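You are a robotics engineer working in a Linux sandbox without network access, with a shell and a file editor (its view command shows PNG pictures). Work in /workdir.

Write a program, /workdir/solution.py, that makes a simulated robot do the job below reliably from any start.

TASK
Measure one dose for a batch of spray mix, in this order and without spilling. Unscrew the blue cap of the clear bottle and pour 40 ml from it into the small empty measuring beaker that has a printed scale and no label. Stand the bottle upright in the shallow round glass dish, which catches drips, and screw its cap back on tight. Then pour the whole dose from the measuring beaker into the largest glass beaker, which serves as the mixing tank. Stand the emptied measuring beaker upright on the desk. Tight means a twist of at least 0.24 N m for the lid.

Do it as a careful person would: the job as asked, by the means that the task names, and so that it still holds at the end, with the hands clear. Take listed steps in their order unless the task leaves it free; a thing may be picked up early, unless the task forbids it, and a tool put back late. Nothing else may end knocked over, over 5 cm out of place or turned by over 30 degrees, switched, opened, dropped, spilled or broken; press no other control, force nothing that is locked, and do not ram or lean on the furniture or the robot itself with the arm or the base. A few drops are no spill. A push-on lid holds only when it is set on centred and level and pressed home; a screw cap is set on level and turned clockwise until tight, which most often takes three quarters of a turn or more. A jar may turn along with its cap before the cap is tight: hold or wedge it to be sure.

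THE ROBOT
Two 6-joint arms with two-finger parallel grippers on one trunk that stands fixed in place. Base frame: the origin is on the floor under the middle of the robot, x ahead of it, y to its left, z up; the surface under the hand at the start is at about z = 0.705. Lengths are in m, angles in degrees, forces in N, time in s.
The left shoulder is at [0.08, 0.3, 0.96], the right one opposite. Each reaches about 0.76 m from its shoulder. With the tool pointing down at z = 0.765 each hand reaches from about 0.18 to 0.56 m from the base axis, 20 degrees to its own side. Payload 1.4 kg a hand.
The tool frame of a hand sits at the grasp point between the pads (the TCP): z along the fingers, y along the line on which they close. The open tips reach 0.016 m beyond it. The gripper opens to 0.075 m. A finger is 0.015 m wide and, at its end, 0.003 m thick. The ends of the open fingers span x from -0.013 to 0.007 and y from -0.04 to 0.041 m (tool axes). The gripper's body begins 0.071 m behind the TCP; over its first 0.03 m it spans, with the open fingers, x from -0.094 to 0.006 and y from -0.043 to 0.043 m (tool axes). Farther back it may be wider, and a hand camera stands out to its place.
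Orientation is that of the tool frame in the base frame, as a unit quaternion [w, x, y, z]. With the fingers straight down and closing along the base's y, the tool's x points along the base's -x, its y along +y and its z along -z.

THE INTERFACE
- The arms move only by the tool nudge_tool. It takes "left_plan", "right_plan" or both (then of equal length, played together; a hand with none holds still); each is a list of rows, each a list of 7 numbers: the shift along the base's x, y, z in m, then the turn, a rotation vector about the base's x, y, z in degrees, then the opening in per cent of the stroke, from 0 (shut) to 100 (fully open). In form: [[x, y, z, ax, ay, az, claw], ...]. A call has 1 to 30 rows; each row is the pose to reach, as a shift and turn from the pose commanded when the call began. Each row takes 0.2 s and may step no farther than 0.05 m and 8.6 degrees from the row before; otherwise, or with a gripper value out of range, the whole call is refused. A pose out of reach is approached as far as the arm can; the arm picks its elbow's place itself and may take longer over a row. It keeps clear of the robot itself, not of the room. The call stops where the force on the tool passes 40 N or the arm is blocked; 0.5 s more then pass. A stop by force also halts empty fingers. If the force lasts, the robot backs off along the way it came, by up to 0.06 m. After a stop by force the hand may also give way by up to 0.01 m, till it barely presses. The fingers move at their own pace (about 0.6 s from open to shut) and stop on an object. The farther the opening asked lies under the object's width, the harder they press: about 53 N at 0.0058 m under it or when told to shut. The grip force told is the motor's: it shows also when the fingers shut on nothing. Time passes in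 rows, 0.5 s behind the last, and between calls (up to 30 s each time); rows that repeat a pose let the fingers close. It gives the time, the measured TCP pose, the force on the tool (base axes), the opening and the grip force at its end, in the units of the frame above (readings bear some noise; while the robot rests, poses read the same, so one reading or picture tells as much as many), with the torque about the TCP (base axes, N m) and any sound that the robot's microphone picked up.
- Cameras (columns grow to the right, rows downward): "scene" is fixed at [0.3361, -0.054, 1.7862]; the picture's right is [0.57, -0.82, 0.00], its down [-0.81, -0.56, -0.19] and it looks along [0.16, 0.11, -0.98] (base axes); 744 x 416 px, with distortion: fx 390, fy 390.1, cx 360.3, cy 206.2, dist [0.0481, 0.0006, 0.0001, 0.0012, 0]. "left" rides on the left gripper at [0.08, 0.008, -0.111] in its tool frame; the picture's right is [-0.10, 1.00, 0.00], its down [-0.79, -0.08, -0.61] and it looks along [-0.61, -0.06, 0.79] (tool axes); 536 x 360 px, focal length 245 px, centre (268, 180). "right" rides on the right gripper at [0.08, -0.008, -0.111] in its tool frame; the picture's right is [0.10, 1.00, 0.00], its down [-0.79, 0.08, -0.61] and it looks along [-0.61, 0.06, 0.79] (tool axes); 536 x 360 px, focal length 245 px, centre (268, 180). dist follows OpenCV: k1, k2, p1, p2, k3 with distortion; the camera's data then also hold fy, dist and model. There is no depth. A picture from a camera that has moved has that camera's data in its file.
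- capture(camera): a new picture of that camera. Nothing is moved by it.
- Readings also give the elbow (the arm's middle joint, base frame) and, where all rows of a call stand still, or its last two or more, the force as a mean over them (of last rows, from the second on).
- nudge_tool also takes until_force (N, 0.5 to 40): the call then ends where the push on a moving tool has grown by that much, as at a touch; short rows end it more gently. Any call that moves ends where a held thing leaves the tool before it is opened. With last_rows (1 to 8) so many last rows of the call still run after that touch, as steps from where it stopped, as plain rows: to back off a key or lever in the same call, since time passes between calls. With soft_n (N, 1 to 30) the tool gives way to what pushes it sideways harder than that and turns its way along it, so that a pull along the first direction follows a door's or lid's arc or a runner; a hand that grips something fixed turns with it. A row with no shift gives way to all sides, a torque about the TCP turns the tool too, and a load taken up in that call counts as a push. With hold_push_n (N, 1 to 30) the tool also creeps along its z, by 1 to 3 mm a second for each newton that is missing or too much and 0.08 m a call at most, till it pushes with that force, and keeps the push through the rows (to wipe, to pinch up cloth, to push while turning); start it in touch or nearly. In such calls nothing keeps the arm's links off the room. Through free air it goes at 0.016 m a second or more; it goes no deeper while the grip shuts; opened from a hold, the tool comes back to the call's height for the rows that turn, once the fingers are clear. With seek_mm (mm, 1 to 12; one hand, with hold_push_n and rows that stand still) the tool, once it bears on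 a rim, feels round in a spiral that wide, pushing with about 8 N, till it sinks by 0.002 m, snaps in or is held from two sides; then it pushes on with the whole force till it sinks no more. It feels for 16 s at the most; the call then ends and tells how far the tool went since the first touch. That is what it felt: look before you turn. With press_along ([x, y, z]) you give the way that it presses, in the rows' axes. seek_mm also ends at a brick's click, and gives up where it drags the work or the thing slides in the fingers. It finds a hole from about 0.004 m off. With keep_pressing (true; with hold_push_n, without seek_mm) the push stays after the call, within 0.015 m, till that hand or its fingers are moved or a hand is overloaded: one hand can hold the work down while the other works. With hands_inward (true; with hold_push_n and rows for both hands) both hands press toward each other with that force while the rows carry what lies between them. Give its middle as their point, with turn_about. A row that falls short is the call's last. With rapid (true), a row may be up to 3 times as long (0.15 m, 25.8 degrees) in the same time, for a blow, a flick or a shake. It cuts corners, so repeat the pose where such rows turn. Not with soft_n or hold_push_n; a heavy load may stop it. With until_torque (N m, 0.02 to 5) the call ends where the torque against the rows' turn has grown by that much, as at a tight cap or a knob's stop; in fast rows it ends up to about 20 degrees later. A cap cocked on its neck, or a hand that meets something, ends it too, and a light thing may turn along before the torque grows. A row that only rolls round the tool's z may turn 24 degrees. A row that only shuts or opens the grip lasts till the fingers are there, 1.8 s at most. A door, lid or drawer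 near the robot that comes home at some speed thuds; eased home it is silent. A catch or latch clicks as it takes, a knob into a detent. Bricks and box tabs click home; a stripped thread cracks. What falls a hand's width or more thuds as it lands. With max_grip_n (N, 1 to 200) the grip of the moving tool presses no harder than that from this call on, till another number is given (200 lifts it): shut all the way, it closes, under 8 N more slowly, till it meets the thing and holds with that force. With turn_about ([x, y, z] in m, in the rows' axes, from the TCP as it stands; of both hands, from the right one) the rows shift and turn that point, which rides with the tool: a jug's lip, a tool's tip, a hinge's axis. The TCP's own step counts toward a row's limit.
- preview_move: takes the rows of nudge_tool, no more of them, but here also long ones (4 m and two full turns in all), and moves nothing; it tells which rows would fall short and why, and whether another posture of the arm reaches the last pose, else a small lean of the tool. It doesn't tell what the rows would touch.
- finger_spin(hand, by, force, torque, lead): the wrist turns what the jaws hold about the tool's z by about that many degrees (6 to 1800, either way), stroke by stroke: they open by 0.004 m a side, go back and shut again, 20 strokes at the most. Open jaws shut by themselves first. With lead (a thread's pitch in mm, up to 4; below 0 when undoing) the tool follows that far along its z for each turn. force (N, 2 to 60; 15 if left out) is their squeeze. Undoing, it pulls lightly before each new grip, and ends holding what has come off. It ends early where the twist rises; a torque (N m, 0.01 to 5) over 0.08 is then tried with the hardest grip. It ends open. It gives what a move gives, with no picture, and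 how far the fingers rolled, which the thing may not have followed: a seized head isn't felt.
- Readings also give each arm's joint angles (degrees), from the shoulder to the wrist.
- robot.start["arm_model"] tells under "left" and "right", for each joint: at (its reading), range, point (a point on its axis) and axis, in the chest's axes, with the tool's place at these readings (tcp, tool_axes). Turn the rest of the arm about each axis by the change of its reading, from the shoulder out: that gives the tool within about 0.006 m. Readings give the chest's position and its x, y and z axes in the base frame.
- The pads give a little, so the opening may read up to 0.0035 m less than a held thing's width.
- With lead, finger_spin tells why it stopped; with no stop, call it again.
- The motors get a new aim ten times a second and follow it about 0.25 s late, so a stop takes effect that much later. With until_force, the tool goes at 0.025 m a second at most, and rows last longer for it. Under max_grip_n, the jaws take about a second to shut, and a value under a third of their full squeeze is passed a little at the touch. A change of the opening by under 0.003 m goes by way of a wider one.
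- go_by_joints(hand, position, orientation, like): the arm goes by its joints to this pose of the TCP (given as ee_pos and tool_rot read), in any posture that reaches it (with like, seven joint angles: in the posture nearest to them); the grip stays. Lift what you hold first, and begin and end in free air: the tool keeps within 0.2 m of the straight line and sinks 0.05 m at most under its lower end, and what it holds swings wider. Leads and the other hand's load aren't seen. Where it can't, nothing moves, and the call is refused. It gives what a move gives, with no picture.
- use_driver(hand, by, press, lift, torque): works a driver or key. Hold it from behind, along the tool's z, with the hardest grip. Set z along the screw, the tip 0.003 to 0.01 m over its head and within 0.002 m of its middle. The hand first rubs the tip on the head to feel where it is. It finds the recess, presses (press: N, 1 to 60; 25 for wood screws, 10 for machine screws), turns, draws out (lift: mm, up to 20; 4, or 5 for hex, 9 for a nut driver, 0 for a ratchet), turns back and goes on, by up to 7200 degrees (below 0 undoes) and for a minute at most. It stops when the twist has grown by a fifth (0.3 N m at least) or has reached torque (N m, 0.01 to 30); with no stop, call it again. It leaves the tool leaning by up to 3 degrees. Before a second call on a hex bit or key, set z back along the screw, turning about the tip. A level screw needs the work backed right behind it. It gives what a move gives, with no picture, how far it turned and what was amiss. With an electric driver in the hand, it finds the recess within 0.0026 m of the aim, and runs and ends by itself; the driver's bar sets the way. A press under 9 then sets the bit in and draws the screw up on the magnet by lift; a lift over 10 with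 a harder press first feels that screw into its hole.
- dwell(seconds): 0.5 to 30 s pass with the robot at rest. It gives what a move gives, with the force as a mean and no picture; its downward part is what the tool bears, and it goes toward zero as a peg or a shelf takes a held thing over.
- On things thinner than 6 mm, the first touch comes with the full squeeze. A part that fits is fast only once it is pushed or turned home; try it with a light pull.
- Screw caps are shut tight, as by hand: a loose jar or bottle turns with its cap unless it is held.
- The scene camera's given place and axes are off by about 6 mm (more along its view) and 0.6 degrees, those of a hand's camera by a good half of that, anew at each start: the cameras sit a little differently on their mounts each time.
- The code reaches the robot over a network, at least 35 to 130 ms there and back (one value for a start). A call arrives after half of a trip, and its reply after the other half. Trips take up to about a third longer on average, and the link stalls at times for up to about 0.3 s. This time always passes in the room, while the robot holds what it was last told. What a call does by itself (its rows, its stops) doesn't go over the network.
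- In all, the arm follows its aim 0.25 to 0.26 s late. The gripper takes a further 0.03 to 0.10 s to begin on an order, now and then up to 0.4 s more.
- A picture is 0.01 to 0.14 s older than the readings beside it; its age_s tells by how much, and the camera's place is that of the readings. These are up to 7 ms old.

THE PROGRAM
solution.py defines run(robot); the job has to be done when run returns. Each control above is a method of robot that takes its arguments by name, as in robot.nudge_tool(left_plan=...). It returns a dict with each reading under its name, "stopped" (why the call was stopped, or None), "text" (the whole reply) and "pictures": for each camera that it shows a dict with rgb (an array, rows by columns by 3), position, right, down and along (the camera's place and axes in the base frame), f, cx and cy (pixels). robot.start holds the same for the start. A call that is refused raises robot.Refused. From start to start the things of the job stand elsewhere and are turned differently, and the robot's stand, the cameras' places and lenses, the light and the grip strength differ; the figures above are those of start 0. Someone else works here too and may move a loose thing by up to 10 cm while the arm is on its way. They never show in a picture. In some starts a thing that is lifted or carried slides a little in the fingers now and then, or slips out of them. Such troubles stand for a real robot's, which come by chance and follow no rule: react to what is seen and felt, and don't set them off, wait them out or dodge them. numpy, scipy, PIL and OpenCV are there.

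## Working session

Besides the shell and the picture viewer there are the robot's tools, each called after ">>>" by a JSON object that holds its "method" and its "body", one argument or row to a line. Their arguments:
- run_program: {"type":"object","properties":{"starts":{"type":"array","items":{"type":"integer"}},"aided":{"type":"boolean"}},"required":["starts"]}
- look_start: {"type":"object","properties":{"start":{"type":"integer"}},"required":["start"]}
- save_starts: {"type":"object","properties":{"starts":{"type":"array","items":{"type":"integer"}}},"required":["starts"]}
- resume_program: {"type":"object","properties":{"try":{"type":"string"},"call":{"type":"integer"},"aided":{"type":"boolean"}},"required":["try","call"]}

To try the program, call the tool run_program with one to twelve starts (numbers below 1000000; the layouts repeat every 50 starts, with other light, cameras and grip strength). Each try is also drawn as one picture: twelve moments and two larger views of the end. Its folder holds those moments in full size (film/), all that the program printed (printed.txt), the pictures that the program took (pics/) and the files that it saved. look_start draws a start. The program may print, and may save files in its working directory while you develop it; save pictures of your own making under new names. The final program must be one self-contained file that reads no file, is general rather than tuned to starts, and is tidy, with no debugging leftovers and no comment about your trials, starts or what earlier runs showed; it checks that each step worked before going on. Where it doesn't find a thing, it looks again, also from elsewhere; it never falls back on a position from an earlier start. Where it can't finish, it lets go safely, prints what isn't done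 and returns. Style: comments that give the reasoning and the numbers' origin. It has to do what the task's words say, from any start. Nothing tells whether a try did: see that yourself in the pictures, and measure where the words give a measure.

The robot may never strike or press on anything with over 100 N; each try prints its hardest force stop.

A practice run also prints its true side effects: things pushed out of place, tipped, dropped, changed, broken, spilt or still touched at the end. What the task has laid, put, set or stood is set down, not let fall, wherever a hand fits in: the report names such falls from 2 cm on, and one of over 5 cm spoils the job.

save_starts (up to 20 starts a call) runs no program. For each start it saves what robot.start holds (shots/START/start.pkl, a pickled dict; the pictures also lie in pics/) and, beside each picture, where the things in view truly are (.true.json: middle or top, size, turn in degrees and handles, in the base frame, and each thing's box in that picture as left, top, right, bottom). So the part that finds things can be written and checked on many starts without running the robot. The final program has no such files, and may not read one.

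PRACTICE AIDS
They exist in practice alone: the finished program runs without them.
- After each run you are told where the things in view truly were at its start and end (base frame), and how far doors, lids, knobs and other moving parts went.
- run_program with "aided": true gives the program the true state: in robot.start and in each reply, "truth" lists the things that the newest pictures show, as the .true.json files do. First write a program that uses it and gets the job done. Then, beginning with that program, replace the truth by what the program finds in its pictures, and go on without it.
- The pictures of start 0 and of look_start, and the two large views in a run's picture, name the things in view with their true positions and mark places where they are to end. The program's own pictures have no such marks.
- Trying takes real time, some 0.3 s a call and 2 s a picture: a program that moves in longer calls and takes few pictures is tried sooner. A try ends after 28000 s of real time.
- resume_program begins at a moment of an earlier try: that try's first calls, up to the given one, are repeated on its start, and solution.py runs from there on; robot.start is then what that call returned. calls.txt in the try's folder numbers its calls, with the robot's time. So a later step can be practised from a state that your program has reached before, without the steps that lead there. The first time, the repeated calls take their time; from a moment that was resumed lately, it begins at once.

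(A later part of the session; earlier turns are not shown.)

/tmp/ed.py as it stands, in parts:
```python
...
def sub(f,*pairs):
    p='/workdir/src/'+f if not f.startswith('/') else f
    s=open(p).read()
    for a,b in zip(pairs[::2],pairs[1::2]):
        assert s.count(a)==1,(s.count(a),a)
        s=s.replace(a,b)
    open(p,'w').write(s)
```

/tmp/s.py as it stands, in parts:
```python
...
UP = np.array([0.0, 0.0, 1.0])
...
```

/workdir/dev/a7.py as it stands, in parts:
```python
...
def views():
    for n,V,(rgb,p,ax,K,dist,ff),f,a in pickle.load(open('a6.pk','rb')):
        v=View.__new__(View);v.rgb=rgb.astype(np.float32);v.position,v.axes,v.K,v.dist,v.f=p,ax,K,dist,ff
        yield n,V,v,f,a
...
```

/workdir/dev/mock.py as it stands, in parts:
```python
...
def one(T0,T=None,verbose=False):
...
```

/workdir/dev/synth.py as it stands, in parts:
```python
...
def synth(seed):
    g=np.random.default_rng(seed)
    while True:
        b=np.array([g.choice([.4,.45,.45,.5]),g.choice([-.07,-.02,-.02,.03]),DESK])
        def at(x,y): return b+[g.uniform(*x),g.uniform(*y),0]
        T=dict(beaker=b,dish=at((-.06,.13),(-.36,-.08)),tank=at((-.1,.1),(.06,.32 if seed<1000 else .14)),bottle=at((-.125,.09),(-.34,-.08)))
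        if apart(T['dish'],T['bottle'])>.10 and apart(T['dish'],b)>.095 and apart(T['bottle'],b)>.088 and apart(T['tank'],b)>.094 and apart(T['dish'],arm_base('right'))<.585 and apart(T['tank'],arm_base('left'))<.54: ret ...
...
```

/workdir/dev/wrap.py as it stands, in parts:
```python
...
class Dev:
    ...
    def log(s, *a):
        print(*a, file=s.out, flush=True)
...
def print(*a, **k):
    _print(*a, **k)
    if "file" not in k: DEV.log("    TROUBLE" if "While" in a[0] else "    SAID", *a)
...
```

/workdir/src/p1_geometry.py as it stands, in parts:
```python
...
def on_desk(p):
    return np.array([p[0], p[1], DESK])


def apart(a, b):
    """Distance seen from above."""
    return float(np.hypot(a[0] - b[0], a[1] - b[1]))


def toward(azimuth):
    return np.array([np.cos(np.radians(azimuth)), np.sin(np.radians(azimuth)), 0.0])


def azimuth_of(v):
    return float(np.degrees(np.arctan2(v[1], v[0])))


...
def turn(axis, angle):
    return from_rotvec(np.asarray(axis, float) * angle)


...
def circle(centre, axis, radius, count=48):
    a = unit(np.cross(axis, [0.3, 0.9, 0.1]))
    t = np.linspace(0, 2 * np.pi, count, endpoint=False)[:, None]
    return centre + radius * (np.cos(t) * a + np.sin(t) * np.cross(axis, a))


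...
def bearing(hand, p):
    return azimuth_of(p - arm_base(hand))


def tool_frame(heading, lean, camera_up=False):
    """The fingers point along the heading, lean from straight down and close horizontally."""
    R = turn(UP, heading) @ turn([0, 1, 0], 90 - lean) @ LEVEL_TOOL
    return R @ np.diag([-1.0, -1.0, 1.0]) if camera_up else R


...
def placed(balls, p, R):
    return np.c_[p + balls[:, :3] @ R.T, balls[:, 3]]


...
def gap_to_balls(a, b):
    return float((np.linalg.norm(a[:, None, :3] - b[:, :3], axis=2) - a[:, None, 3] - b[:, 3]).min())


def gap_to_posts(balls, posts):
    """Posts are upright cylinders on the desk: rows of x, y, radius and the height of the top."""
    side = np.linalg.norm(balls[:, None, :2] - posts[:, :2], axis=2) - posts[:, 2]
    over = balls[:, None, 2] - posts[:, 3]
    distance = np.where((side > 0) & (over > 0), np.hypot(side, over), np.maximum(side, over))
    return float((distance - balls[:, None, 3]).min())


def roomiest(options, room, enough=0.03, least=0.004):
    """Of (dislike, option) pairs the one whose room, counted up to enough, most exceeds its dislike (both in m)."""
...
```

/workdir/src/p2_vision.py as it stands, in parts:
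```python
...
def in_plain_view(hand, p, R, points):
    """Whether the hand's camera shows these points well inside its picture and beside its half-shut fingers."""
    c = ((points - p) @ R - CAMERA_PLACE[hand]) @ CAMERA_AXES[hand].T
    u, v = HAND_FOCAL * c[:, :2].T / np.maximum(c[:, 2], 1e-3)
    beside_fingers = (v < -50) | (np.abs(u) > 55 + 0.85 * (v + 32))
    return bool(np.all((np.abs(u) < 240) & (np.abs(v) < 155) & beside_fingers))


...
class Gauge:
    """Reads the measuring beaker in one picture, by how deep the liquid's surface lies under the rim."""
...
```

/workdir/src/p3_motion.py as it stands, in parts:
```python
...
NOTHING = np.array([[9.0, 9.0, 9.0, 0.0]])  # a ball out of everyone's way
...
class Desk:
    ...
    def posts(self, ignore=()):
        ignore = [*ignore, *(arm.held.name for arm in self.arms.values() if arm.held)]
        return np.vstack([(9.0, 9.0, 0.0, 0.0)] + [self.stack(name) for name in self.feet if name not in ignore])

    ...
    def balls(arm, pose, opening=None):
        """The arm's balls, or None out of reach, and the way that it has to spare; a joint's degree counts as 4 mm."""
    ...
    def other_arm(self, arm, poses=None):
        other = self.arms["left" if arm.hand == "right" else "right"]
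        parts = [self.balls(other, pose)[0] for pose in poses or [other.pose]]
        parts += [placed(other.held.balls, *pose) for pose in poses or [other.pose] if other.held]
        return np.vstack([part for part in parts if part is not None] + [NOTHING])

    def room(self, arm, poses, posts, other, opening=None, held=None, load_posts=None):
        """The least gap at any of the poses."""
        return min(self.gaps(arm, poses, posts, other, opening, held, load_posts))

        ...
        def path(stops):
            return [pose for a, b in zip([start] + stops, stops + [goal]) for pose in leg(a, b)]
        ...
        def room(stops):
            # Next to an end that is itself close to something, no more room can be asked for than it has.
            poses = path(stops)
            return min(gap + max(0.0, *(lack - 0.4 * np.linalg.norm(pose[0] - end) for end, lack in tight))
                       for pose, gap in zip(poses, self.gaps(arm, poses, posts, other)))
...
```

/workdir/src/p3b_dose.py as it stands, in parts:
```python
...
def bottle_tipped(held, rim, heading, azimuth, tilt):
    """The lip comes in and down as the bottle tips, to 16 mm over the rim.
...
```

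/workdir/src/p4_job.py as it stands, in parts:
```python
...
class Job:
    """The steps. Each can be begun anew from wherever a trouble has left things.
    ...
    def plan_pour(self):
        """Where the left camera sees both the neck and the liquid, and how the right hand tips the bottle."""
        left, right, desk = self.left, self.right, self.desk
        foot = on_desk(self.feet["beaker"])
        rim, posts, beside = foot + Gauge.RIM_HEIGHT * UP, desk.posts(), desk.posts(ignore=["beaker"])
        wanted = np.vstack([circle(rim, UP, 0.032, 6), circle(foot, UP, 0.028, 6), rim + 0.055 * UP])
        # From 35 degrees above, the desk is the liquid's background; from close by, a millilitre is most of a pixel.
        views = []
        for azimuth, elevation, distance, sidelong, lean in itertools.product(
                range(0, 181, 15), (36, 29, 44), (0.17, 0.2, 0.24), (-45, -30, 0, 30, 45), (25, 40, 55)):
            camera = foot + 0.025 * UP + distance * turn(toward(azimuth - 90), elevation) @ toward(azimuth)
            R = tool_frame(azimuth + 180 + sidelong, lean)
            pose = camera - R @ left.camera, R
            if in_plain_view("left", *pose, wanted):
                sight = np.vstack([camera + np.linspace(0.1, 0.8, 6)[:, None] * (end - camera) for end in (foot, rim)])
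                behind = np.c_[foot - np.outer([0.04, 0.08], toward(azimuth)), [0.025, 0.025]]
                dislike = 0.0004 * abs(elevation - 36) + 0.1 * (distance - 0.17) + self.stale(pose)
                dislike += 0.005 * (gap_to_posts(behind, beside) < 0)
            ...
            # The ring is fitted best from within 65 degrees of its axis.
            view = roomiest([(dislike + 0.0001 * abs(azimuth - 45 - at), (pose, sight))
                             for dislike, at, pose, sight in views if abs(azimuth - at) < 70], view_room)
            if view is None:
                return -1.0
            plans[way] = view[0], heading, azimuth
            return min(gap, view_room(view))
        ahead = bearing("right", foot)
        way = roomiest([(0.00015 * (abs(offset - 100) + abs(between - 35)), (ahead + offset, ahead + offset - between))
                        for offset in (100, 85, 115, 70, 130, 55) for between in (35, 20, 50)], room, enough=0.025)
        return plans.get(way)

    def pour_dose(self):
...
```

```bash
cd /workdir/dev; cat wrap.py; cat mk.sh; cat lg.sh; sed -n 1,185p ../src/p1_geometry.py
```

```text
# ---- development wrapper
import sys as _sys, pickle as _pickle
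REPLAY = globals().get("REPLAY")
_N = {"working methanol bottle": "B", "lid": "L", "one hundred millilitre beaker": "b", "petri dish": "D", "large beaker": "T"}
def _f(v, k=1000): return "(" + ",".join("%.0f" % (k * x) for x in v) + ")"
def _g(v): return "None" if v is None else "(" + ",".join("%.1f" % (1000 * x) for x in v) + ")"
class Dev:
    def __init__(s, robot, replay=None):
        s.robot, s.k, s.old, s.last, s.T, s.t = robot, 0, [], {}, {}, 0
        s.Refused = getattr(robot, "Refused", RuntimeError)
        s.start = getattr(robot, "start", None)
        if replay:
            with open("/workdir/runs/%s/rec.pkl" % replay[0], "rb") as f:
                s.start = _pickle.load(f)
                while len(s.old) < replay[1]:
                    try: s.old.append(_pickle.load(f))
                    except EOFError: break
        s.f = open("rec.pkl" if robot is not None else "/dev/null", "wb")
        s.out = open("log.txt" if robot is not None else "/workdir/dev/replay.txt", "w")
        s.views = open("views.pkl" if robot is not None else "/workdir/runs/%s/views.pkl" % replay[0], "wb")
        _pickle.dump(s.start, s.f)
    def log(s, *a):
        print(*a, file=s.out, flush=True)
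    def chain(s):
        f, names = _sys._getframe(2), []
        while f:
            n = f.f_code.co_name
            if n not in ("run", "<module>", "play", "follow", "call", "<lambda>", "look", "<listcomp>", "wrapped", "attempt", "works", "<genexpr>") and "self" in f.f_locals and type(f.f_locals["self"]).__name__ in ("Job", "Arm", "Desk", "Pour"): names.append(n)
            f = f.f_back
        return ">".join(names[::-1])
    def __getattr__(s, name):
        def call(**kw):
            if s.k < len(s.old):
                n, _, r = s.old[s.k]
                assert n == name, ("replay differs", s.k, n, name)
            elif s.robot is None:
                raise SystemExit("end of replay")
            else:
                r = getattr(s.robot, name)(**kw)
            s.k += 1
            _pickle.dump((name, kw, r), s.f); s.f.flush()
            s.t = r.get("time", s.t)
            line = "%d t%.0f %s " % (s.k, s.t, s.chain())
            if name == "capture": line += "PIC " + kw["camera"]
            for h in ("left", "right"):
                if h + "_plan" in kw:
                    rows = kw[h + "_plan"]
                    line += "%s%d d%s r%s c%.0f ->%s F%s M%s o%.1f " % (h[0].upper(), len(rows), _f(rows[-1][:3]), _f(rows[-1][3:6], 1), rows[-1][6], _f(r[h + "_ee_pos"]), _f(r[h + "_ft_force"], 1), _f(r[h + "_torque"], 100), 1000 * r[h + "_opening"])
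            line += " ".join("%s=%s" % kv for kv in kw.items() if not kv[0].endswith("_plan") and kv[0] != "camera")
            if r.get("stopped"): line += " STOP:" + str(r["stopped"])
            extra = [l for l in r["text"].split("\n") if l.strip() and not l.startswith(("time", "left_", "right_", "chest", "left joints", "right joints", "taken"))]
            if extra: line += " TXT:" + " ".join(extra)[:200]
            for t in r.get("truth") or []:
                k = _N.get(t["name"])
                if k:
                    s.T[k] = t
                    v = np.r_[1000 * np.array(t["centre"]), t.get("tilt", 0) or 0, (t.get("yaw", 0) or 0) / 3]
                    if k not in s.last or np.abs(v - s.last[k]).max() > 1.01:
                        s.last[k] = v; line += " |%s%s t%.0f y%.0f" % (k, _f(v[:3], 1), v[3], 3 * v[4])
            s.log(line)
            return r
        return call
def _spy(owner, name, show):
    inner = owner[name] if isinstance(owner, dict) else getattr(owner, name)
    def wrapped(*a, **kw):
        out = inner(*a, **kw)
        try: DEV.log("    %s %s" % (name, show(out, *a, **kw)))
        except Exception as e: DEV.log("    %s ?%r" % (name, e))
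        return out
    if isinstance(owner, dict): owner[name] = wrapped
    else: setattr(owner, name, wrapped)
_spy(globals(), "fit_ring", lambda o, v, near, *a, **k: "near%s -> %s" % (_g(near), _g(o[0])) + ("" if o[0] is None else " ax" + _f(o[1], 57)))
_spy(globals(), "fit_cap", lambda o, v, near, *a, **k: "near%s -> %s" % (_g(near), _g(o)))
_spy(globals(), "cap_from_side", lambda o, v, near, *a, **k: "near%s -> %s" % (_g(near), _g(o)))
_spy(Lines, "find", lambda o, s, name, near, r: "%s near%s r%.2f -> %.2f %s axis%s" % (name, _f(near), r, o[0], _g(o[1]), _f(o[2][:2], 57)))
_spy(Lines, "bottle_axis", lambda o, *a: _f(o[:2], 57))
_spy(Gauge, "volume", lambda o, g: "%s " % (o and round(o, 1)))
_spy(Gauge, "__init__", lambda o, g, *a: "q%.2f" % g.rim_edge[2].mean())
_spy(Pour, "tip_to", lambda o, p, *a: "%.1f read %.2f" % (p.tilt, angle_between(p.right.pose[1] @ p.right.held.axis, UP)))
_spy(Pour, "watch", lambda o, p: "rim%s" % _g(p.rim))
_spy(Job, "survey", lambda o, j: str({k: _f(v[:2]) for k, v in j.feet.items()}) + " front %.3f back %.3f cams %s %s" % (j.desk.front, j.desk.back, _g(j.left.camera), _g(j.right.camera)))
_spy(Job, "plan_station", lambda o, j: "%s %.0f %.0f" % (_f(j.station[0][:2]), *j.station[1:]))
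_print = print
def print(*a, **k):
    _print(*a, **k)
    if "file" not in k: DEV.log("    TROUBLE" if "While" in a[0] else "    SAID", *a)
def _keep(o, arm):
    _pickle.dump((DEV.k, o.position, o.axes, arm.pose, arm.held and (arm.held.name, arm.held.foot, arm.held.axis)), DEV.views); DEV.views.flush()
_look = Arm.look
def look(self):
    o = _look(self); _keep(o, self); return o
Arm.look = look
_job_run = run
def run(robot):
    global DEV
    DEV = Dev(robot, REPLAY)
    _job_run(DEV)
#!/bin/bash
# mk.sh [folder call] : dev build;  extra patches in dev/extra.py
cd /workdir
cat src/p1_*.py src/p2_*.py src/p3_*.py src/p3b_*.py src/p4_*.py > solution.py
[ -n "$1" ] && echo "REPLAY = ('$1', $2)" >> solution.py
[ -f dev/extra.py ] && cat dev/extra.py >> solution.py
cat dev/wrap.py >> solution.py
python -c "compile(open('solution.py').read(),'s','exec')"
#!/bin/bash
# lg.sh run from to [width]: compact log between first match of from and first later match of to
awk -v a="$2" -v b="$3" '$0~a{f=1} f&&$0~b&&n++>0{exit} f' /workdir/runs/$1/log.txt | grep -v " PIC \(left\|right\)$" | sed -E 's/^([0-9]+ t[0-9]+ )[a-z_]+>/\1/; s/ near\([^)]*\)//; s/ TXT:(.{0,70})[^|]*/ TXT:\1/' | awk '/^    /{sub(/^ +/,""); printf " {%s}",$0;next} {printf "\n%s",$0}' | cut -c1-${4:-230}; echo
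"""Measure 40 ml from the bottle into the measuring beaker, recap the bottle in the dish, tip the dose into the tank.

The right hand holds the bottle throughout. The left hand unscrews the cap, keeps it while its camera
watches the pour, and screws it on again. The cap needs both hands and the dish usually lies beyond the left
one, so the bottle is slid over in its dish for capping and slid back. Whichever hand has more room then
empties the measuring beaker.

The pose readings are off by millimetres and degrees, but a hand's camera is fixed to its fingers, so every
fine step is aimed by that hand's own camera from close by. The sizes of the things are those measured in
pictures of them; their places are found anew each time. Lengths are in m and angles in degrees.
"""
import itertools

import cv2
import numpy as np
from scipy.ndimage import map_coordinates
from scipy.optimize import least_squares, minimize
from scipy.spatial.transform import Rotation

# ---------------------------------------------------------------------------------------------- geometry

DESK = 0.705  # the given height of its top
UP = np.array([0.0, 0.0, 1.0])
SIDE = {"left": -1.0, "right": 1.0}


def unit(v):
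    return v / (np.linalg.norm(v) + 1e-12)


def flat(v):
    return np.array([v[0], v[1], 0.0])


def on_desk(p):
    return np.array([p[0], p[1], DESK])


def apart(a, b):
    """Distance seen from above."""
    return float(np.hypot(a[0] - b[0], a[1] - b[1]))


def toward(azimuth):
    return np.array([np.cos(np.radians(azimuth)), np.sin(np.radians(azimuth)), 0.0])


def azimuth_of(v):
    return float(np.degrees(np.arctan2(v[1], v[0])))


def from_rotvec(v):
    return cv2.Rodrigues(np.radians(np.asarray(v, float)))[0]


def rotvec(R):
    return np.degrees(Rotation.from_matrix(R).as_rotvec())


def turn(axis, angle):
    return from_rotvec(np.asarray(axis, float) * angle)


def angle_between(a, b):
    return float(np.degrees(np.arccos(np.clip(unit(a) @ unit(b), -1, 1))))


def swing(a, b):
    """The smallest rotation that takes direction a to direction b."""
    return turn(unit(np.cross(a, b)), angle_between(a, b))


def circle(centre, axis, radius, count=48):
    a = unit(np.cross(axis, [0.3, 0.9, 0.1]))
    t = np.linspace(0, 2 * np.pi, count, endpoint=False)[:, None]
    return centre + radius * (np.cos(t) * a + np.sin(t) * np.cross(axis, a))


# ------------------------------------------------------------------------------------------ arm and room

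# Link lengths and joint ranges are those of robot.start["arm_model"], which is the same for every stand.
LEVEL_TOOL = np.array([[0.0, 0.0, 1.0], [0.0, 1.0, 0.0], [-1.0, 0.0, 0.0]])
UPPER_ARM, FOREARM, WRIST = 0.264, np.hypot(0.245, 0.06), 0.074
FOREARM_BEND = np.degrees(np.arctan2(0.06, 0.245))
WRIST_TO_TCP = np.array([0.044, 0.0, 0.1663])
# The elbow is straight at 14 degrees; its lower limit here leaves some reach for making up for sag.
JOINT_LOW = np.array([-148.0, -88.0, 20.0, -88.0, 2.0, -118.0])
JOINT_HIGH = np.array([173.0, 118.0, 175.0, 88.0, 178.0, 118.0])
STROKE = 0.075


def arm_base(hand):
    return np.array([0.06, -0.3 * SIDE[hand], 0.96])


def bearing(hand, p):
    return azimuth_of(p - arm_base(hand))


def tool_frame(heading, lean, camera_up=False):
    """The fingers point along the heading, lean from straight down and close horizontally."""
    R = turn(UP, heading) @ turn([0, 1, 0], 90 - lean) @ LEVEL_TOOL
    return R @ np.diag([-1.0, -1.0, 1.0]) if camera_up else R


def joints_for(hand, p, R):
    """The six joint angles for a tool pose, or None beyond the arm's length."""
    side = SIDE[hand]
    wrist = p - R @ WRIST_TO_TCP - arm_base(hand)
    yaw = azimuth_of(wrist)
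    M = turn(UP, -yaw) @ R @ LEVEL_TOOL.T
    pitch = (np.degrees(np.arctan2(-M[2, 0], M[0, 0])) + 135) % 360 - 45
    out = np.hypot(wrist[0], wrist[1]) - 0.02 - WRIST * np.sin(np.radians(pitch))
    up = wrist[2] - WRIST * np.cos(np.radians(pitch))
    cosine = (out ** 2 + up ** 2 - UPPER_ARM ** 2 - FOREARM ** 2) / (2 * UPPER_ARM * FOREARM)
    if abs(cosine) > 1:
        return None
    bend = np.arccos(cosine)
    shoulder = np.degrees(np.arctan2(out, up) - np.arctan2(FOREARM * np.sin(bend), UPPER_ARM + FOREARM * cosine))
    elbow = np.degrees(bend) + FOREARM_BEND
    sway, roll = np.degrees([np.arcsin(np.clip(M[1, 0], -1, 1)), np.arctan2(-M[1, 2], M[1, 1])])
    return np.array([side * yaw, shoulder, elbow, pitch - shoulder - elbow, 90 - side * sway, side * roll])


def arm_points(hand, q):
    """The elbow, the forearm's crook and the two wrist joints."""
    outward = toward(SIDE[hand] * q[0])
    angles = np.radians([q[1], q[1] + q[2] - 90, q[1] + q[2], q[1] + q[2] + q[3]])[:, None]
    links = np.array([[UPPER_ARM], [0.06], [0.245], [WRIST]]) * (np.sin(angles) * outward + np.cos(angles) * UP)
    return arm_base(hand) + 0.02 * outward + np.cumsum(links, 0)


def pose_for(hand, q):
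    side = SIDE[hand]
    R = (turn(UP, side * q[0]) @ turn([0, 1, 0], q[1] + q[2] + q[3] - 90) @ turn(UP, side * (90 - q[4]))
         @ turn([1, 0, 0], side * q[5]) @ LEVEL_TOOL)
    return arm_points(hand, q)[3] + R @ WRIST_TO_TCP, R


# The gripper as balls (x, y, z, radius in the tool frame), after the given spans of fingers, body and camera.
FINGER_BALLS = np.array([(-0.003, 0.002, 0.010, 0.007), (-0.008, 0.004, -0.010, 0.010),
                         (-0.005, 0.009, -0.030, 0.011), (-0.025, 0.007, -0.030, 0.010),
                         (-0.008, 0.016, -0.055, 0.014), (-0.040, 0.014, -0.055, 0.014)])
BODY_BALLS = np.array([(x, y, -0.083, 0.012) for x in (-0.006, -0.03, -0.058, -0.082)
                       for y in (-0.031, -0.01, 0.01, 0.031)]
                      + [(-0.044, 0, z, 0.034) for z in (-0.11, -0.138, -0.166)])
CAMERA_BALLS = np.array([(0.086, 0.008, -0.119, 0.021), (0.055, 0.008, -0.125, 0.01), (0.03, 0.008, -0.13, 0.01)])
LINK_RADIUS = 0.047


def placed(balls, p, R):
    return np.c_[p + balls[:, :3] @ R.T, balls[:, 3]]


def arm_balls(hand, q, p, R, opening):
    finger = FINGER_BALLS + [0, opening / 2, 0, 0]
    gripper = np.vstack([finger, finger * [1, -1, 1, 1], BODY_BALLS, CAMERA_BALLS * [1, -SIDE[hand], 1, 1]])
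    elbow, crook, first, second = arm_points(hand, q)
    links = np.vstack([elbow, crook + np.linspace(0, 1, 7)[:, None] * (first - crook), (first + second) / 2])
    return np.vstack([placed(gripper, p, R), np.c_[links, np.full(len(links), LINK_RADIUS)]])


def gap_to_balls(a, b):
    return float((np.linalg.norm(a[:, None, :3] - b[:, :3], axis=2) - a[:, None, 3] - b[:, 3]).min())


def gap_to_posts(balls, posts):
    """Posts are upright cylinders on the desk: rows of x, y, radius and the height of the top."""
    side = np.linalg.norm(balls[:, None, :2] - posts[:, :2], axis=2) - posts[:, 2]
    over = balls[:, None, 2] - posts[:, 3]
    distance = np.where((side > 0) & (over > 0), np.hypot(side, over), np.maximum(side, over))
    return float((distance - balls[:, None, 3]).min())


def roomiest(options, room, enough=0.03, least=0.004):
    """Of (dislike, option) pairs the one whose room, counted up to enough, most exceeds its dislike (both in m)."""
    best, best_value = None, -np.inf
    for dislike, option in sorted(options, key=lambda pair: pair[0]):
        if enough - dislike <= best_value:
            break
        gap = min(room(option), enough)
        if gap >= least and gap - dislike > best_value:
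            best, best_value = option, gap - dislike
    return best
```

```bash
cd /workdir/dev; cat > h2.py <<'E'
import sys
a=sys.argv[1:];sys.argv=['x']
from synth import *
class Stop(BaseException): pass
def probe(self):
    left,right,desk=self.left,self.right,self.desk
    foot=on_desk(self.feet['beaker']);rim,posts,beside=foot+Gauge.RIM_HEIGHT*UP,desk.posts(),desk.posts(ignore=['beaker'])
    wanted=np.vstack([circle(rim,UP,0.032,6),circle(foot,UP,0.028,6),rim+0.055*UP]);views=[]
    for az,el,d,sl,lean in itertools.product(range(0,226,15),(29,36,44),(0.17,0.2,0.24,.28),(-45,-30,0,30,45),(10,25,40,55)):
        camera=foot+0.025*UP+d*turn(toward(az-90),el)@toward(az);R=tool_frame(az+180+sl,lean);pose=camera-R@left.camera,R
        if not in_plain_view('left',*pose,wanted): continue
        sight=np.c_[np.vstack([camera+np.linspace(0.1,0.8,6)[:,None]*(end-camera) for end in (foot,rim)]),np.full(12,.015)]
        g2=gap_to_posts(sight,beside)+.02
        if g2<.004: continue
        g=desk.room(left,[pose],posts,NOTHING)
        if g>.004: views.append(((az,el,d,sl,lean),pose,sight,min(g,g2)))
    ahead=bearing('right',foot);print('ahead %.0f'%ahead,'views',len(views),sorted({v[0][0] for v in views}))
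    for offset in (40,55,70,85,100,115,130,145):
      for between in (20,35,50):
        az,h=ahead+offset,ahead+offset-between
        poses=[bottle_tipped(right.held,rim,h,az,t) for t in (98,85,70,50,25,0)]
        gap=desk.room(right,poses,posts,NOTHING,load_posts=beside)
        if gap<0: continue
        sweep,pouring=desk.other_arm(left,poses),desk.balls(right,poses[1])[0]
        L=[(min(g,desk.room(left,[pose],posts,sweep),gap_to_balls(sight,pouring)+.02),k) for k,pose,sight,g in views if abs(az-k[0])<90]
        L.sort(key=lambda x:-min(x[0],.02)+.1*(x[1][2]-.17)+.0004*abs(x[1][1]-36))
        print('  off',offset,'btw',between,'az %.0f gap %.0f'%(az,1000*gap),[(round(1000*g),k) for g,k in L[:2]])
    raise Stop
Job.plan_pour=probe
for s in a:
    T=synth(int(s));print(s,*['%s(%.0f,%.0f)'%(k[:2],*(1000*v[:2])) for k,v in T.items()])
    try: one(T)
    except Stop: pass
E
python h2.py 1011 1015 1057
```

```text
1011 be(450,-20) di(497,-320) ta(366,48) bo(410,-251)
1015 be(450,-20) di(505,-200) ta(369,42) bo(357,-269)
1057 be(500,-20) di(533,-288) ta(435,70) bo(532,-125)
```

```bash
cd /workdir/dev; sed -i 's/^class Stop/import functools\nprint=functools.partial(print,file=sys.__stdout__)\nclass Stop/' h2.py; python h2.py 1011 1015 1057
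```

```text
1011 be(450,-20) di(497,-320) ta(366,48) bo(410,-251)
ahead 36 views 70 [60, 75, 90, 105, 180, 195, 210]
  off 115 btw 50 az 151 gap 4 [(20, (105, 44, 0.2, 45, 10)), (22, (90, 36, 0.24, 45, 10))]
1015 be(450,-20) di(505,-200) ta(369,42) bo(357,-269)
ahead 36 views 71 [60, 75, 90, 105, 180, 195, 210]
1057 be(500,-20) di(533,-288) ta(435,70) bo(532,-125)
ahead 32 views 53 [75, 90, 150, 165, 180, 195, 210]
  off 100 btw 50 az 132 gap 2 [(23, (90, 29, 0.24, 30, 40)), (19, (75, 29, 0.24, 30, 40))]
```

```bash
cd /workdir/dev; cat > h3.py <<'E'
import sys,functools
a=sys.argv[1:];sys.argv=['x']
from synth import *
print=functools.partial(print,file=sys.__stdout__)
class Stop(BaseException): pass
def probe(self):
    left,right,desk=self.left,self.right,self.desk
    foot=on_desk(self.feet['beaker']);rim,posts,beside=foot+Gauge.RIM_HEIGHT*UP,desk.posts(),desk.posts(ignore=['beaker'])
    ahead=bearing('right',foot)
    for offset in (10,25,40,55,70,85,100,115,130,145,160):
      row=[]
      for between in (-20,0,20,35,50,65,80):
        az,h=ahead+offset,ahead+offset-between
        poses=[bottle_tipped(right.held,rim,h,az,t) for t in (98,85,70,50,25,0)]
        worst=(1,'')
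        for t,pose in zip((98,85,70,50,25,0),poses):
            balls,spare=desk.balls(right,pose)
            if balls is None: worst=(-.1,'reach%d'%t);break
            G=[gap_to_posts(b[None],posts) for b in balls];k=int(np.argmin(G))
            part='fing' if k<12 else 'body' if k<31 else 'cam' if k<34 else 'link'
            for g in ((spare,'joint%d'%t),(G[k],part+'%d'%t),(gap_to_posts(placed(right.held.balls,*pose),beside),'load%d'%t),(desk.room(right,[pose],posts,NOTHING,load_posts=beside)+1e-6,'other%d'%t)):
                worst=min(worst,g)
        row.append('%4.0f %-8s'%(1000*worst[0],worst[1]))
      print('off%4d'%offset,*row)
    raise Stop
Job.plan_pour=probe
for s in a:
    T=synth(int(s));print(s,*['%s(%.0f,%.0f)'%(k[:2],*(1000*v[:2])) for k,v in T.items()])
    try: one(T)
    except Stop: pass
E
python h3.py 1011 1015 1057
```

```text
1011 be(450,-20) di(497,-320) ta(366,48) bo(410,-251)
off  10 -100 reach98  -218 joint98  -224 joint25  -159 joint98  -143 joint98  -100 reach98  -100 reach98 
off  25 -100 reach98  -172 joint98  -233 joint98  -244 joint50  -187 joint25  -110 joint25  -153 joint98 
off  40 -100 reach98  -121 joint98  -170 joint98  -211 joint98  -239 joint0   -235 joint50  -158 joint50 
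off  55 -100 reach98  -100 other85  -100 other0   -135 joint0   -197 joint0   -245 joint0   -246 joint25 
off  70 -100 reach98    -6 cam98     -15 cam98    -100 other0   -134 joint0   -195 joint0   -248 joint0  
off  85 -100 reach98  -100 reach0    -15 cam98     -22 cam98    -100 other0   -137 joint0   -196 joint0  
off 100 -100 reach98  -100 reach50  -100 reach0    -22 cam98     -16 cam98    -100 other0   -142 joint0  
off 115 -100 reach85  -100 reach50  -100 reach25  -100 reach0      4 cam98       9 cam98    -100 other0  
off 130 -100 reach85  -100 reach50  -100 reach50  -100 reach25  -100 reach0     14 other0   -100 other0  
off 145 -100 reach70  -100 reach70  -100 reach50  -100 reach50  -100 reach25  -100 reach0     12 other0  
off 160 -100 reach70  -100 reach70  -100 reach50  -100 reach50  -100 reach50  -100 reach25  -100 reach0  
1015 be(450,-20) di(505,-200) ta(369,42) bo(357,-269)
off  10 -100 reach98  -218 joint98  -224 joint25  -159 joint98  -143 joint98  -100 reach98  -100 reach98 
off  25 -100 reach98  -172 joint98  -233 joint98  -244 joint50  -187 joint25  -110 joint25  -153 joint98 
off  40 -100 reach98  -121 joint98  -170 joint98  -211 joint98  -239 joint0   -235 joint50  -158 joint50 
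off  55 -100 reach98  -100 other85  -100 other0   -135 joint0   -197 joint0   -245 joint0   -246 joint25 
off  70 -100 reach98    -7 cam98     -15 cam98    -100 other0   -134 joint0   -195 joint0   -248 joint0  
off  85 -100 reach98  -100 reach0    -15 cam98     -22 cam98    -100 other0   -137 joint0   -196 joint0  
off 100 -100 reach98  -100 reach50  -100 reach0    -22 cam98     -22 cam98    -100 other0   -142 joint0  
off 115 -100 reach85  -100 reach50  -100 reach25  -100 reach0     -2 cam98       3 cam98    -100 other0  
off 130 -100 reach85  -100 reach50  -100 reach50  -100 reach25  -100 reach0     14 other0   -100 other0  
off 145 -100 reach70  -100 reach70  -100 reach50  -100 reach50  -100 reach25  -100 reach0     12 other0  
off 160 -100 reach70  -100 reach70  -100 reach50  -100 reach50  -100 reach50  -100 reach25  -100 reach0  
1057 be(500,-20) di(533,-288) ta(435,70) bo(532,-125)
off  10 -100 reach98  -100 reach98  -100 reach98  -100 reach98  -100 reach98  -100 reach98  -100 reach98 
off  25 -100 reach98  -100 reach98  -100 reach98  -100 reach98  -192 joint50  -100 reach98  -100 reach98 
off  40 -100 reach98  -100 reach98  -168 joint98  -207 joint0   -243 joint98  -241 joint50  -170 joint50 
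off  55 -100 reach98  -100 reach98  -100 other0   -144 joint0   -202 joint0   -243 joint0   -244 joint25 
off  70 -100 reach98  -100 reach98   -15 cam98    -100 other0   -143 joint0   -200 joint0   -245 joint0  
off  85 -100 reach98  -100 reach50   -15 cam98     -22 cam98    -100 other0   -145 joint0   -201 joint0  
off 100 -100 reach98  -100 reach70  -100 reach25    -5 cam98       2 cam98    -100 other0   -148 joint0  
off 115 -100 reach98  -100 reach70  -100 reach50  -100 reach25  -100 reach0      1 joint0   -100 other0  
off 130 -100 reach98  -100 reach70  -100 reach50  -100 reach50  -100 reach25  -100 reach0   -100 other0  
off 145 -100 reach85  -100 reach70  -100 reach70  -100 reach50  -100 reach50  -100 reach25  -100 reach0  
off 160 -100 reach85  -100 reach70  -100 reach70  -100 reach70  -100 reach50  -100 reach50  -100 reach25 
```

```bash
cd /workdir; rm -rf src_bak12; cp -r src src_bak12; cat /tmp/ed.py; python - <<'E'
import sys; sys.path.insert(0,'/tmp')
from ed import sub
sub('/workdir/src/p4_job.py',
 "range(0, 181, 15), (36, 29, 44), (0.17, 0.2, 0.24), (-45, -30, 0, 30, 45), (25, 40, 55)):",
 "range(0, 211, 15), (36, 29, 44), (0.17, 0.2, 0.24), (-45, -30, 0, 30, 45), (25, 40, 55)):",
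 """        way = roomiest([(0.00015 * (abs(offset - 100) + abs(between - 35)), (ahead + offset, ahead + offset - between))
                        for offset in (100, 85, 115, 70, 130, 55) for between in (35, 20, 50)], room, enough=0.025)
        return plans.get(way)
""",
 """        # The right hand's camera dips beyond the lip; the more sideways the bottle is tipped, the nearer it stays.
        ways = [(0.00015 * (abs(offset - 100) + abs(between - 35)), (ahead + offset, ahead + offset - between))
                for offset in range(55, 146, 15) for between in (35, 20, 50, 58, 65, 73)]
        return plans.get(roomiest(ways, room, enough=0.025))
""")
E
cd dev; (python synth.py 1000 1040 > /tmp/sa.txt 2>&1 &) ; python synth.py 1040 1080 > /tmp/sb.txt 2>&1; sleep 5; cat /tmp/sa.txt /tmp/sb.txt | cut -c1-260
```

```text
import sys
def sub(f,*pairs):
    p='/workdir/src/'+f if not f.startswith('/') else f
    s=open(p).read()
    for a,b in zip(pairs[::2],pairs[1::2]):
        assert s.count(a)==1,(s.count(a),a)
        s=s.replace(a,b)
    open(p,'w').write(s)
1000 off80 sw-52 str46     plan_beaker_grip:12 choose_beaker_arm:12 be(400,-20) di(455,-248) ta(341,82) bo(316,-287)
1001 off92 sw-45 str67     plan_emptying:12 be(450,30) di(539,-300) ta(528,120) bo(396,-292)
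1007 off80 sw-52 str60     plan_emptying:7 choose_beaker_arm:12 be(450,-70) di(458,-418) ta(513,29) bo(499,-264)
1008 off80 sw-45 str58     RIGHT plan_pour:11 be(450,-70) di(441,-326) ta(388,6) bo(415,-190)
1011 off80 sw-52 str60     RIGHT be(450,-20) di(497,-320) ta(366,48) bo(410,-251)
1012 off92 sw-45 str67     plan_emptying:7 choose_beaker_arm:12 be(450,-20) di(538,-313) ta(522,79) bo(468,-210)
1014 off92 sw-52 str64     plan_emptying:7 choose_beaker_arm:12 be(450,-20) di(501,-129) ta(549,81) bo(375,-141)
1015 off80 sw-52 str43     RIGHT withdraw:8 plan_beaker_grip:7 choose_beaker_arm:7 be(450,-20) di(505,-200) ta(369,42) bo(357,-269)
1016 off92 sw-45 str106     RIGHT plan_emptying:7 choose_beaker_arm:12 be(450,-70) di(474,-331) ta(466,23) bo(429,-166)
1017 off80 sw-52 str80     RIGHT plan_beaker_grip:11 choose_beaker_arm:11 be(450,30) di(494,-142) ta(364,95) bo(376,-78)
1019 off80 sw-60 str52     plan_pour:11 be(500,30) di(461,-185) ta(414,165) bo(566,-56)
1020 off92 sw-52 str64     plan_emptying:10 be(450,-20) di(524,-268) ta(525,100) bo(331,-130)
1024 off92 sw-52 str64     plan_emptying:7 choose_beaker_arm:12 be(450,-20) di(439,-276) ta(527,90) bo(334,-130)
1025 off92 sw-45 str67     RIGHT plan_pour:8 plan_emptying:7 choose_beaker_arm:12 be(450,30) di(510,-285) ta(402,111) bo(463,-141)
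1029 off92 sw-45 str67     RIGHT plan_beaker_grip:6 plan_emptying:7 choose_beaker_arm:12 be(450,30) di(546,-316) ta(387,119) bo(430,-170)
1032 off92 sw-45 str74     RIGHT plan_emptying:7 choose_beaker_arm:12 be(450,-70) di(531,-226) ta(450,27) bo(335,-285)
1036 off80 sw-52 str60     RIGHT plan_beaker_grip:8 be(450,-20) di(542,-241) ta(358,62) bo(405,-331)
1038 off92 sw-38 str134     plan_beaker_grip:11 plan_emptying:7 choose_beaker_arm:11 be(450,-20) di(409,-270) ta(426,85) bo(459,-165)
1043 off80 sw-60 str79     plan_pour:11 be(500,30) di(511,-124) ta(441,156) bo(484,-243)
1044 off80 sw-52 str60     plan_emptying:7 choose_beaker_arm:12 be(450,-70) di(553,-421) ta(535,52) bo(496,-239)
1048 off80 sw-60 str49  While trying to pour the dose into the tank: neither hand has room to take the measuring be be(450,-20) di(413,-116) ta(394,97) bo(347,-353)
1052 off80 sw-60 str64     plan_emptying:7 choose_beaker_arm:12 be(450,-20) di(482,-263) ta(537,111) bo(358,-227)
1053 off92 sw-45 str70     plan_emptying:7 choose_beaker_arm:12 be(500,-20) di(616,-336) ta(560,118) bo(508,-215)
1054 off92 sw-45 str50     plan_emptying:7 choose_beaker_arm:12 be(450,-70) di(543,-295) ta(496,22) bo(359,-190)
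1055 off80 sw-45 str127     plan_emptying:12 be(400,-70) di(363,-228) ta(497,55) bo(470,-318)
1056 off80 sw-52 str46     RIGHT plan_beaker_grip:8 plan_emptying:10 be(400,-20) di(451,-238) ta(391,82) bo(320,-295)
1057 off92 sw-45 str55     RIGHT plan_emptying:7 choose_beaker_arm:12 be(500,-20) di(533,-288) ta(435,70) bo(532,-125)
1059 off92 sw-45 str52     plan_beaker_grip:11 plan_emptying:7 choose_beaker_arm:11 be(450,-20) di(452,-259) ta(413,87) bo(528,-168)
1063 off92 sw-45 str67     plan_emptying:7 choose_beaker_arm:12 be(450,30) di(543,-246) ta(541,126) bo(455,-85)
1064 off92 sw-45 str40     RIGHT be(500,-20) di(522,-340) ta(412,49) bo(433,-290)
1065 off92 sw-52 str57     plan_pour:11 plan_emptying:7 choose_beaker_arm:12 be(500,30) di(479,-93) ta(541,129) bo(395,-195)
1072 off92 sw-45 str70     plan_beaker_grip:7 plan_emptying:7 choose_beaker_arm:7 be(500,-20) di(570,-132) ta(487,82) bo(485,-308)
1073 off92 sw-45 str67     route:10 plan_beaker_grip:10 plan_emptying:7 choose_beaker_arm:10 be(450,-20) di(566,-212) ta(468,74) bo(425,-168)
1074 off80 sw-52 str46     RIGHT plan_beaker_grip:9 be(400,-20) di(446,-202) ta(369,81) bo(323,-227)
1075 off92 sw-45 str67     plan_emptying:7 choose_beaker_arm:12 be(450,-20) di(530,-166) ta(529,45) bo(396,-197)
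1078 off92 sw-45 str70  While trying to pour the dose into the tank: neither hand has room to take the measuring be plan_pour:9 be(500,30) di(470,-298) ta(477,127) bo(429,-196)
```

```bash
cd /workdir; ls dev/extra.py 2>/dev/null; cat > dev/extra.py <<'E'
_plan_pour, _roomiest = Job.plan_pour, roomiest
def _forced(self):
    global roomiest
    if apart(self.feet["tank"], self.feet["beaker"]) < 0.112:
        return _plan_pour(self)
    def rm(options, room, **kw):
        if kw.get("enough") == 0.025:
            options = [(d, w) for d, w in options if w[0] - w[1] > 60]
        return _roomiest(options, room, **kw)
    roomiest = rm
    try: out = _plan_pour(self)
    finally: roomiest = _roomiest
    DEV.log("    forced", out and (azimuth_of(out[0][0] + out[0][1] @ self.left.camera - self.feet["beaker"]), out[1], out[2]))
    return out
Job.plan_pour = _forced
E
dev/mk.sh
```

```text
(no output)
```

>>> {"method": "run_program", "body": {
  "starts": [81,52],
  "aided": true
}}

```text
start 81: the program ran to its end; ended at 426 s after 391 calls; force stops 0; side effects: none; picture: runs/024_start81/film.png
truly, at the start (base frame, m): working methanol bottle middle [0.366, -0.33, 0.771], turned -11.0 degrees; one hundred millilitre beaker middle [0.45, -0.02, 0.741], turned -90.0 degrees; petri dish middle [0.536, -0.224, 0.712], turned -90.0 degrees; large beaker middle [0.441, 0.075, 0.768], turned 94.0 degrees; preparation desk middle [0.7, 0.325, 0.354], turned -90.0 degrees; lid middle [0.366, -0.33, 0.833], turned -11.0 degrees; red-capped sample vial middle [0.62, 0.17, 0.725], turned -110.0 degrees; white bench wipe middle [0.644, 0.318, 0.708], its own corners [[0.57, 0.386, 0.708], [0.576, 0.249, 0.71], [0.714, 0.25, 0.708], [0.707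, 0.388, 0.71]], 100% lying open; blank data disc middle [0.66, -0.25, 0.706], turned -107.0 degrees; green-capped standard vial middle [0.62, 0.13, 0.725], turned -101.0 degrees; sample vial middle [0.66, 0.17, 0.725], turned -72.0 degrees; sample vial middle [0.66, 0.15, 0.725], turned -85.0 degrees; white-capped blank vial middle [0.62, 0.09, 0.725], turned -74.0 degrees; sample vial middle [0.66, 0.13, 0.725], turned -98.0 degrees; solvent beaker middle [0.63, 0.52, 0.741], turned -90.0 degrees; vial rack of the day middle [0.64, 0.1, 0.714], turned -90.0 degrees
truly, at the end (base frame, m): working methanol bottle middle [0.541, -0.216, 0.775], turned 0.0 degrees; one hundred millilitre beaker middle [0.458, -0.014, 0.741], turned -90.0 degrees; petri dish middle [0.534, -0.216, 0.712], turned -86.0 degrees; large beaker middle [0.441, 0.075, 0.768], turned 94.0 degrees; preparation desk middle [0.7, 0.325, 0.354], turned -90.0 degrees; lid middle [0.541, -0.216, 0.837], turned -21.0 degrees
truly, parts that move: sniffer switch turns from -7 (shut) to 7 (open) degrees: -7 at the start, -7 to -7 on the way, -7 at the end; timer min key slides from 0 (shut) to 2 (open) mm: -0 at the start, -0 to -0 on the way, -0 at the end; timer clear key slides from 0 (shut) to 2 (open) mm: -0 at the start, -0 to -0 on the way, -0 at the end; timer start key slides from 0 (shut) to 2 (open) mm: -0 at the start, -0 to -0 on the way, -0 at the end
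While trying to unscrew the cap: the bottle slipped out of the right hand
The measuring beaker holds 39.4 ml.
The job is done.

start 52: the program ran to its end; ended at 379 s after 316 calls; force stops 0; side effects: none; picture: runs/024_start52/film.png
truly, at the start (base frame, m): working methanol bottle middle [0.377, -0.258, 0.771], turned 0.0 degrees; one hundred millilitre beaker middle [0.45, -0.02, 0.741], turned -90.0 degrees; petri dish middle [0.518, -0.196, 0.712], turned -40.0 degrees; large beaker middle [0.373, 0.081, 0.768], turned 91.0 degrees; preparation desk middle [0.7, 0.325, 0.354], turned -90.0 degrees; lid middle [0.377, -0.258, 0.833], turned 0.0 degrees; white bench wipe middle [0.644, 0.318, 0.708], its own corners [[0.57, 0.386, 0.708], [0.576, 0.249, 0.71], [0.714, 0.25, 0.708], [0.707, 0.388, 0.71]], 100% lying open; red-capped sample vial middle [0.62, 0.17, 0.725], turned -110.0 degrees; blank data disc middle [0.66, -0.25, 0.706], turned -107.0 degrees; green-capped standard vial middle [0.62, 0.13, 0.725], turned -101.0 degrees; sample vial middle [0.66, 0.17, 0.725], turned -72.0 degrees; sample vial middle [0.66, 0.15, 0.725], turned -85.0 degrees; white-capped blank vial middle [0.62, 0.09, 0.725], turned -74.0 degrees; solvent beaker middle [0.63, 0.52, 0.741], turned -90.0 degrees; sample vial middle [0.66, 0.13, 0.725], turned -98.0 degrees; vial rack of the day middle [0.64, 0.1, 0.714], turned -90.0 degrees
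truly, at the end (base frame, m): working methanol bottle middle [0.519, -0.186, 0.775], turned 7.0 degrees; one hundred millilitre beaker middle [0.45, -0.019, 0.741], turned -89.0 degrees; petri dish middle [0.513, -0.183, 0.712], turned -34.0 degrees; large beaker middle [0.373, 0.081, 0.768], turned 91.0 degrees; preparation desk middle [0.7, 0.325, 0.354], turned -90.0 degrees; lid middle [0.519, -0.186, 0.837], turned 37.0 degrees
truly, parts that move: timer clear key slides from 0 (shut) to 2 (open) mm: -0 at the start, -0 to -0 on the way, -0 at the end; timer start key slides from 0 (shut) to 2 (open) mm: -0 at the start, -0 to -0 on the way, -0 at the end; timer min key slides from 0 (shut) to 2 (open) mm: -0 at the start, -0 to -0 on the way, -0 at the end
The measuring beaker holds 40.8 ml.
The job is done.
```

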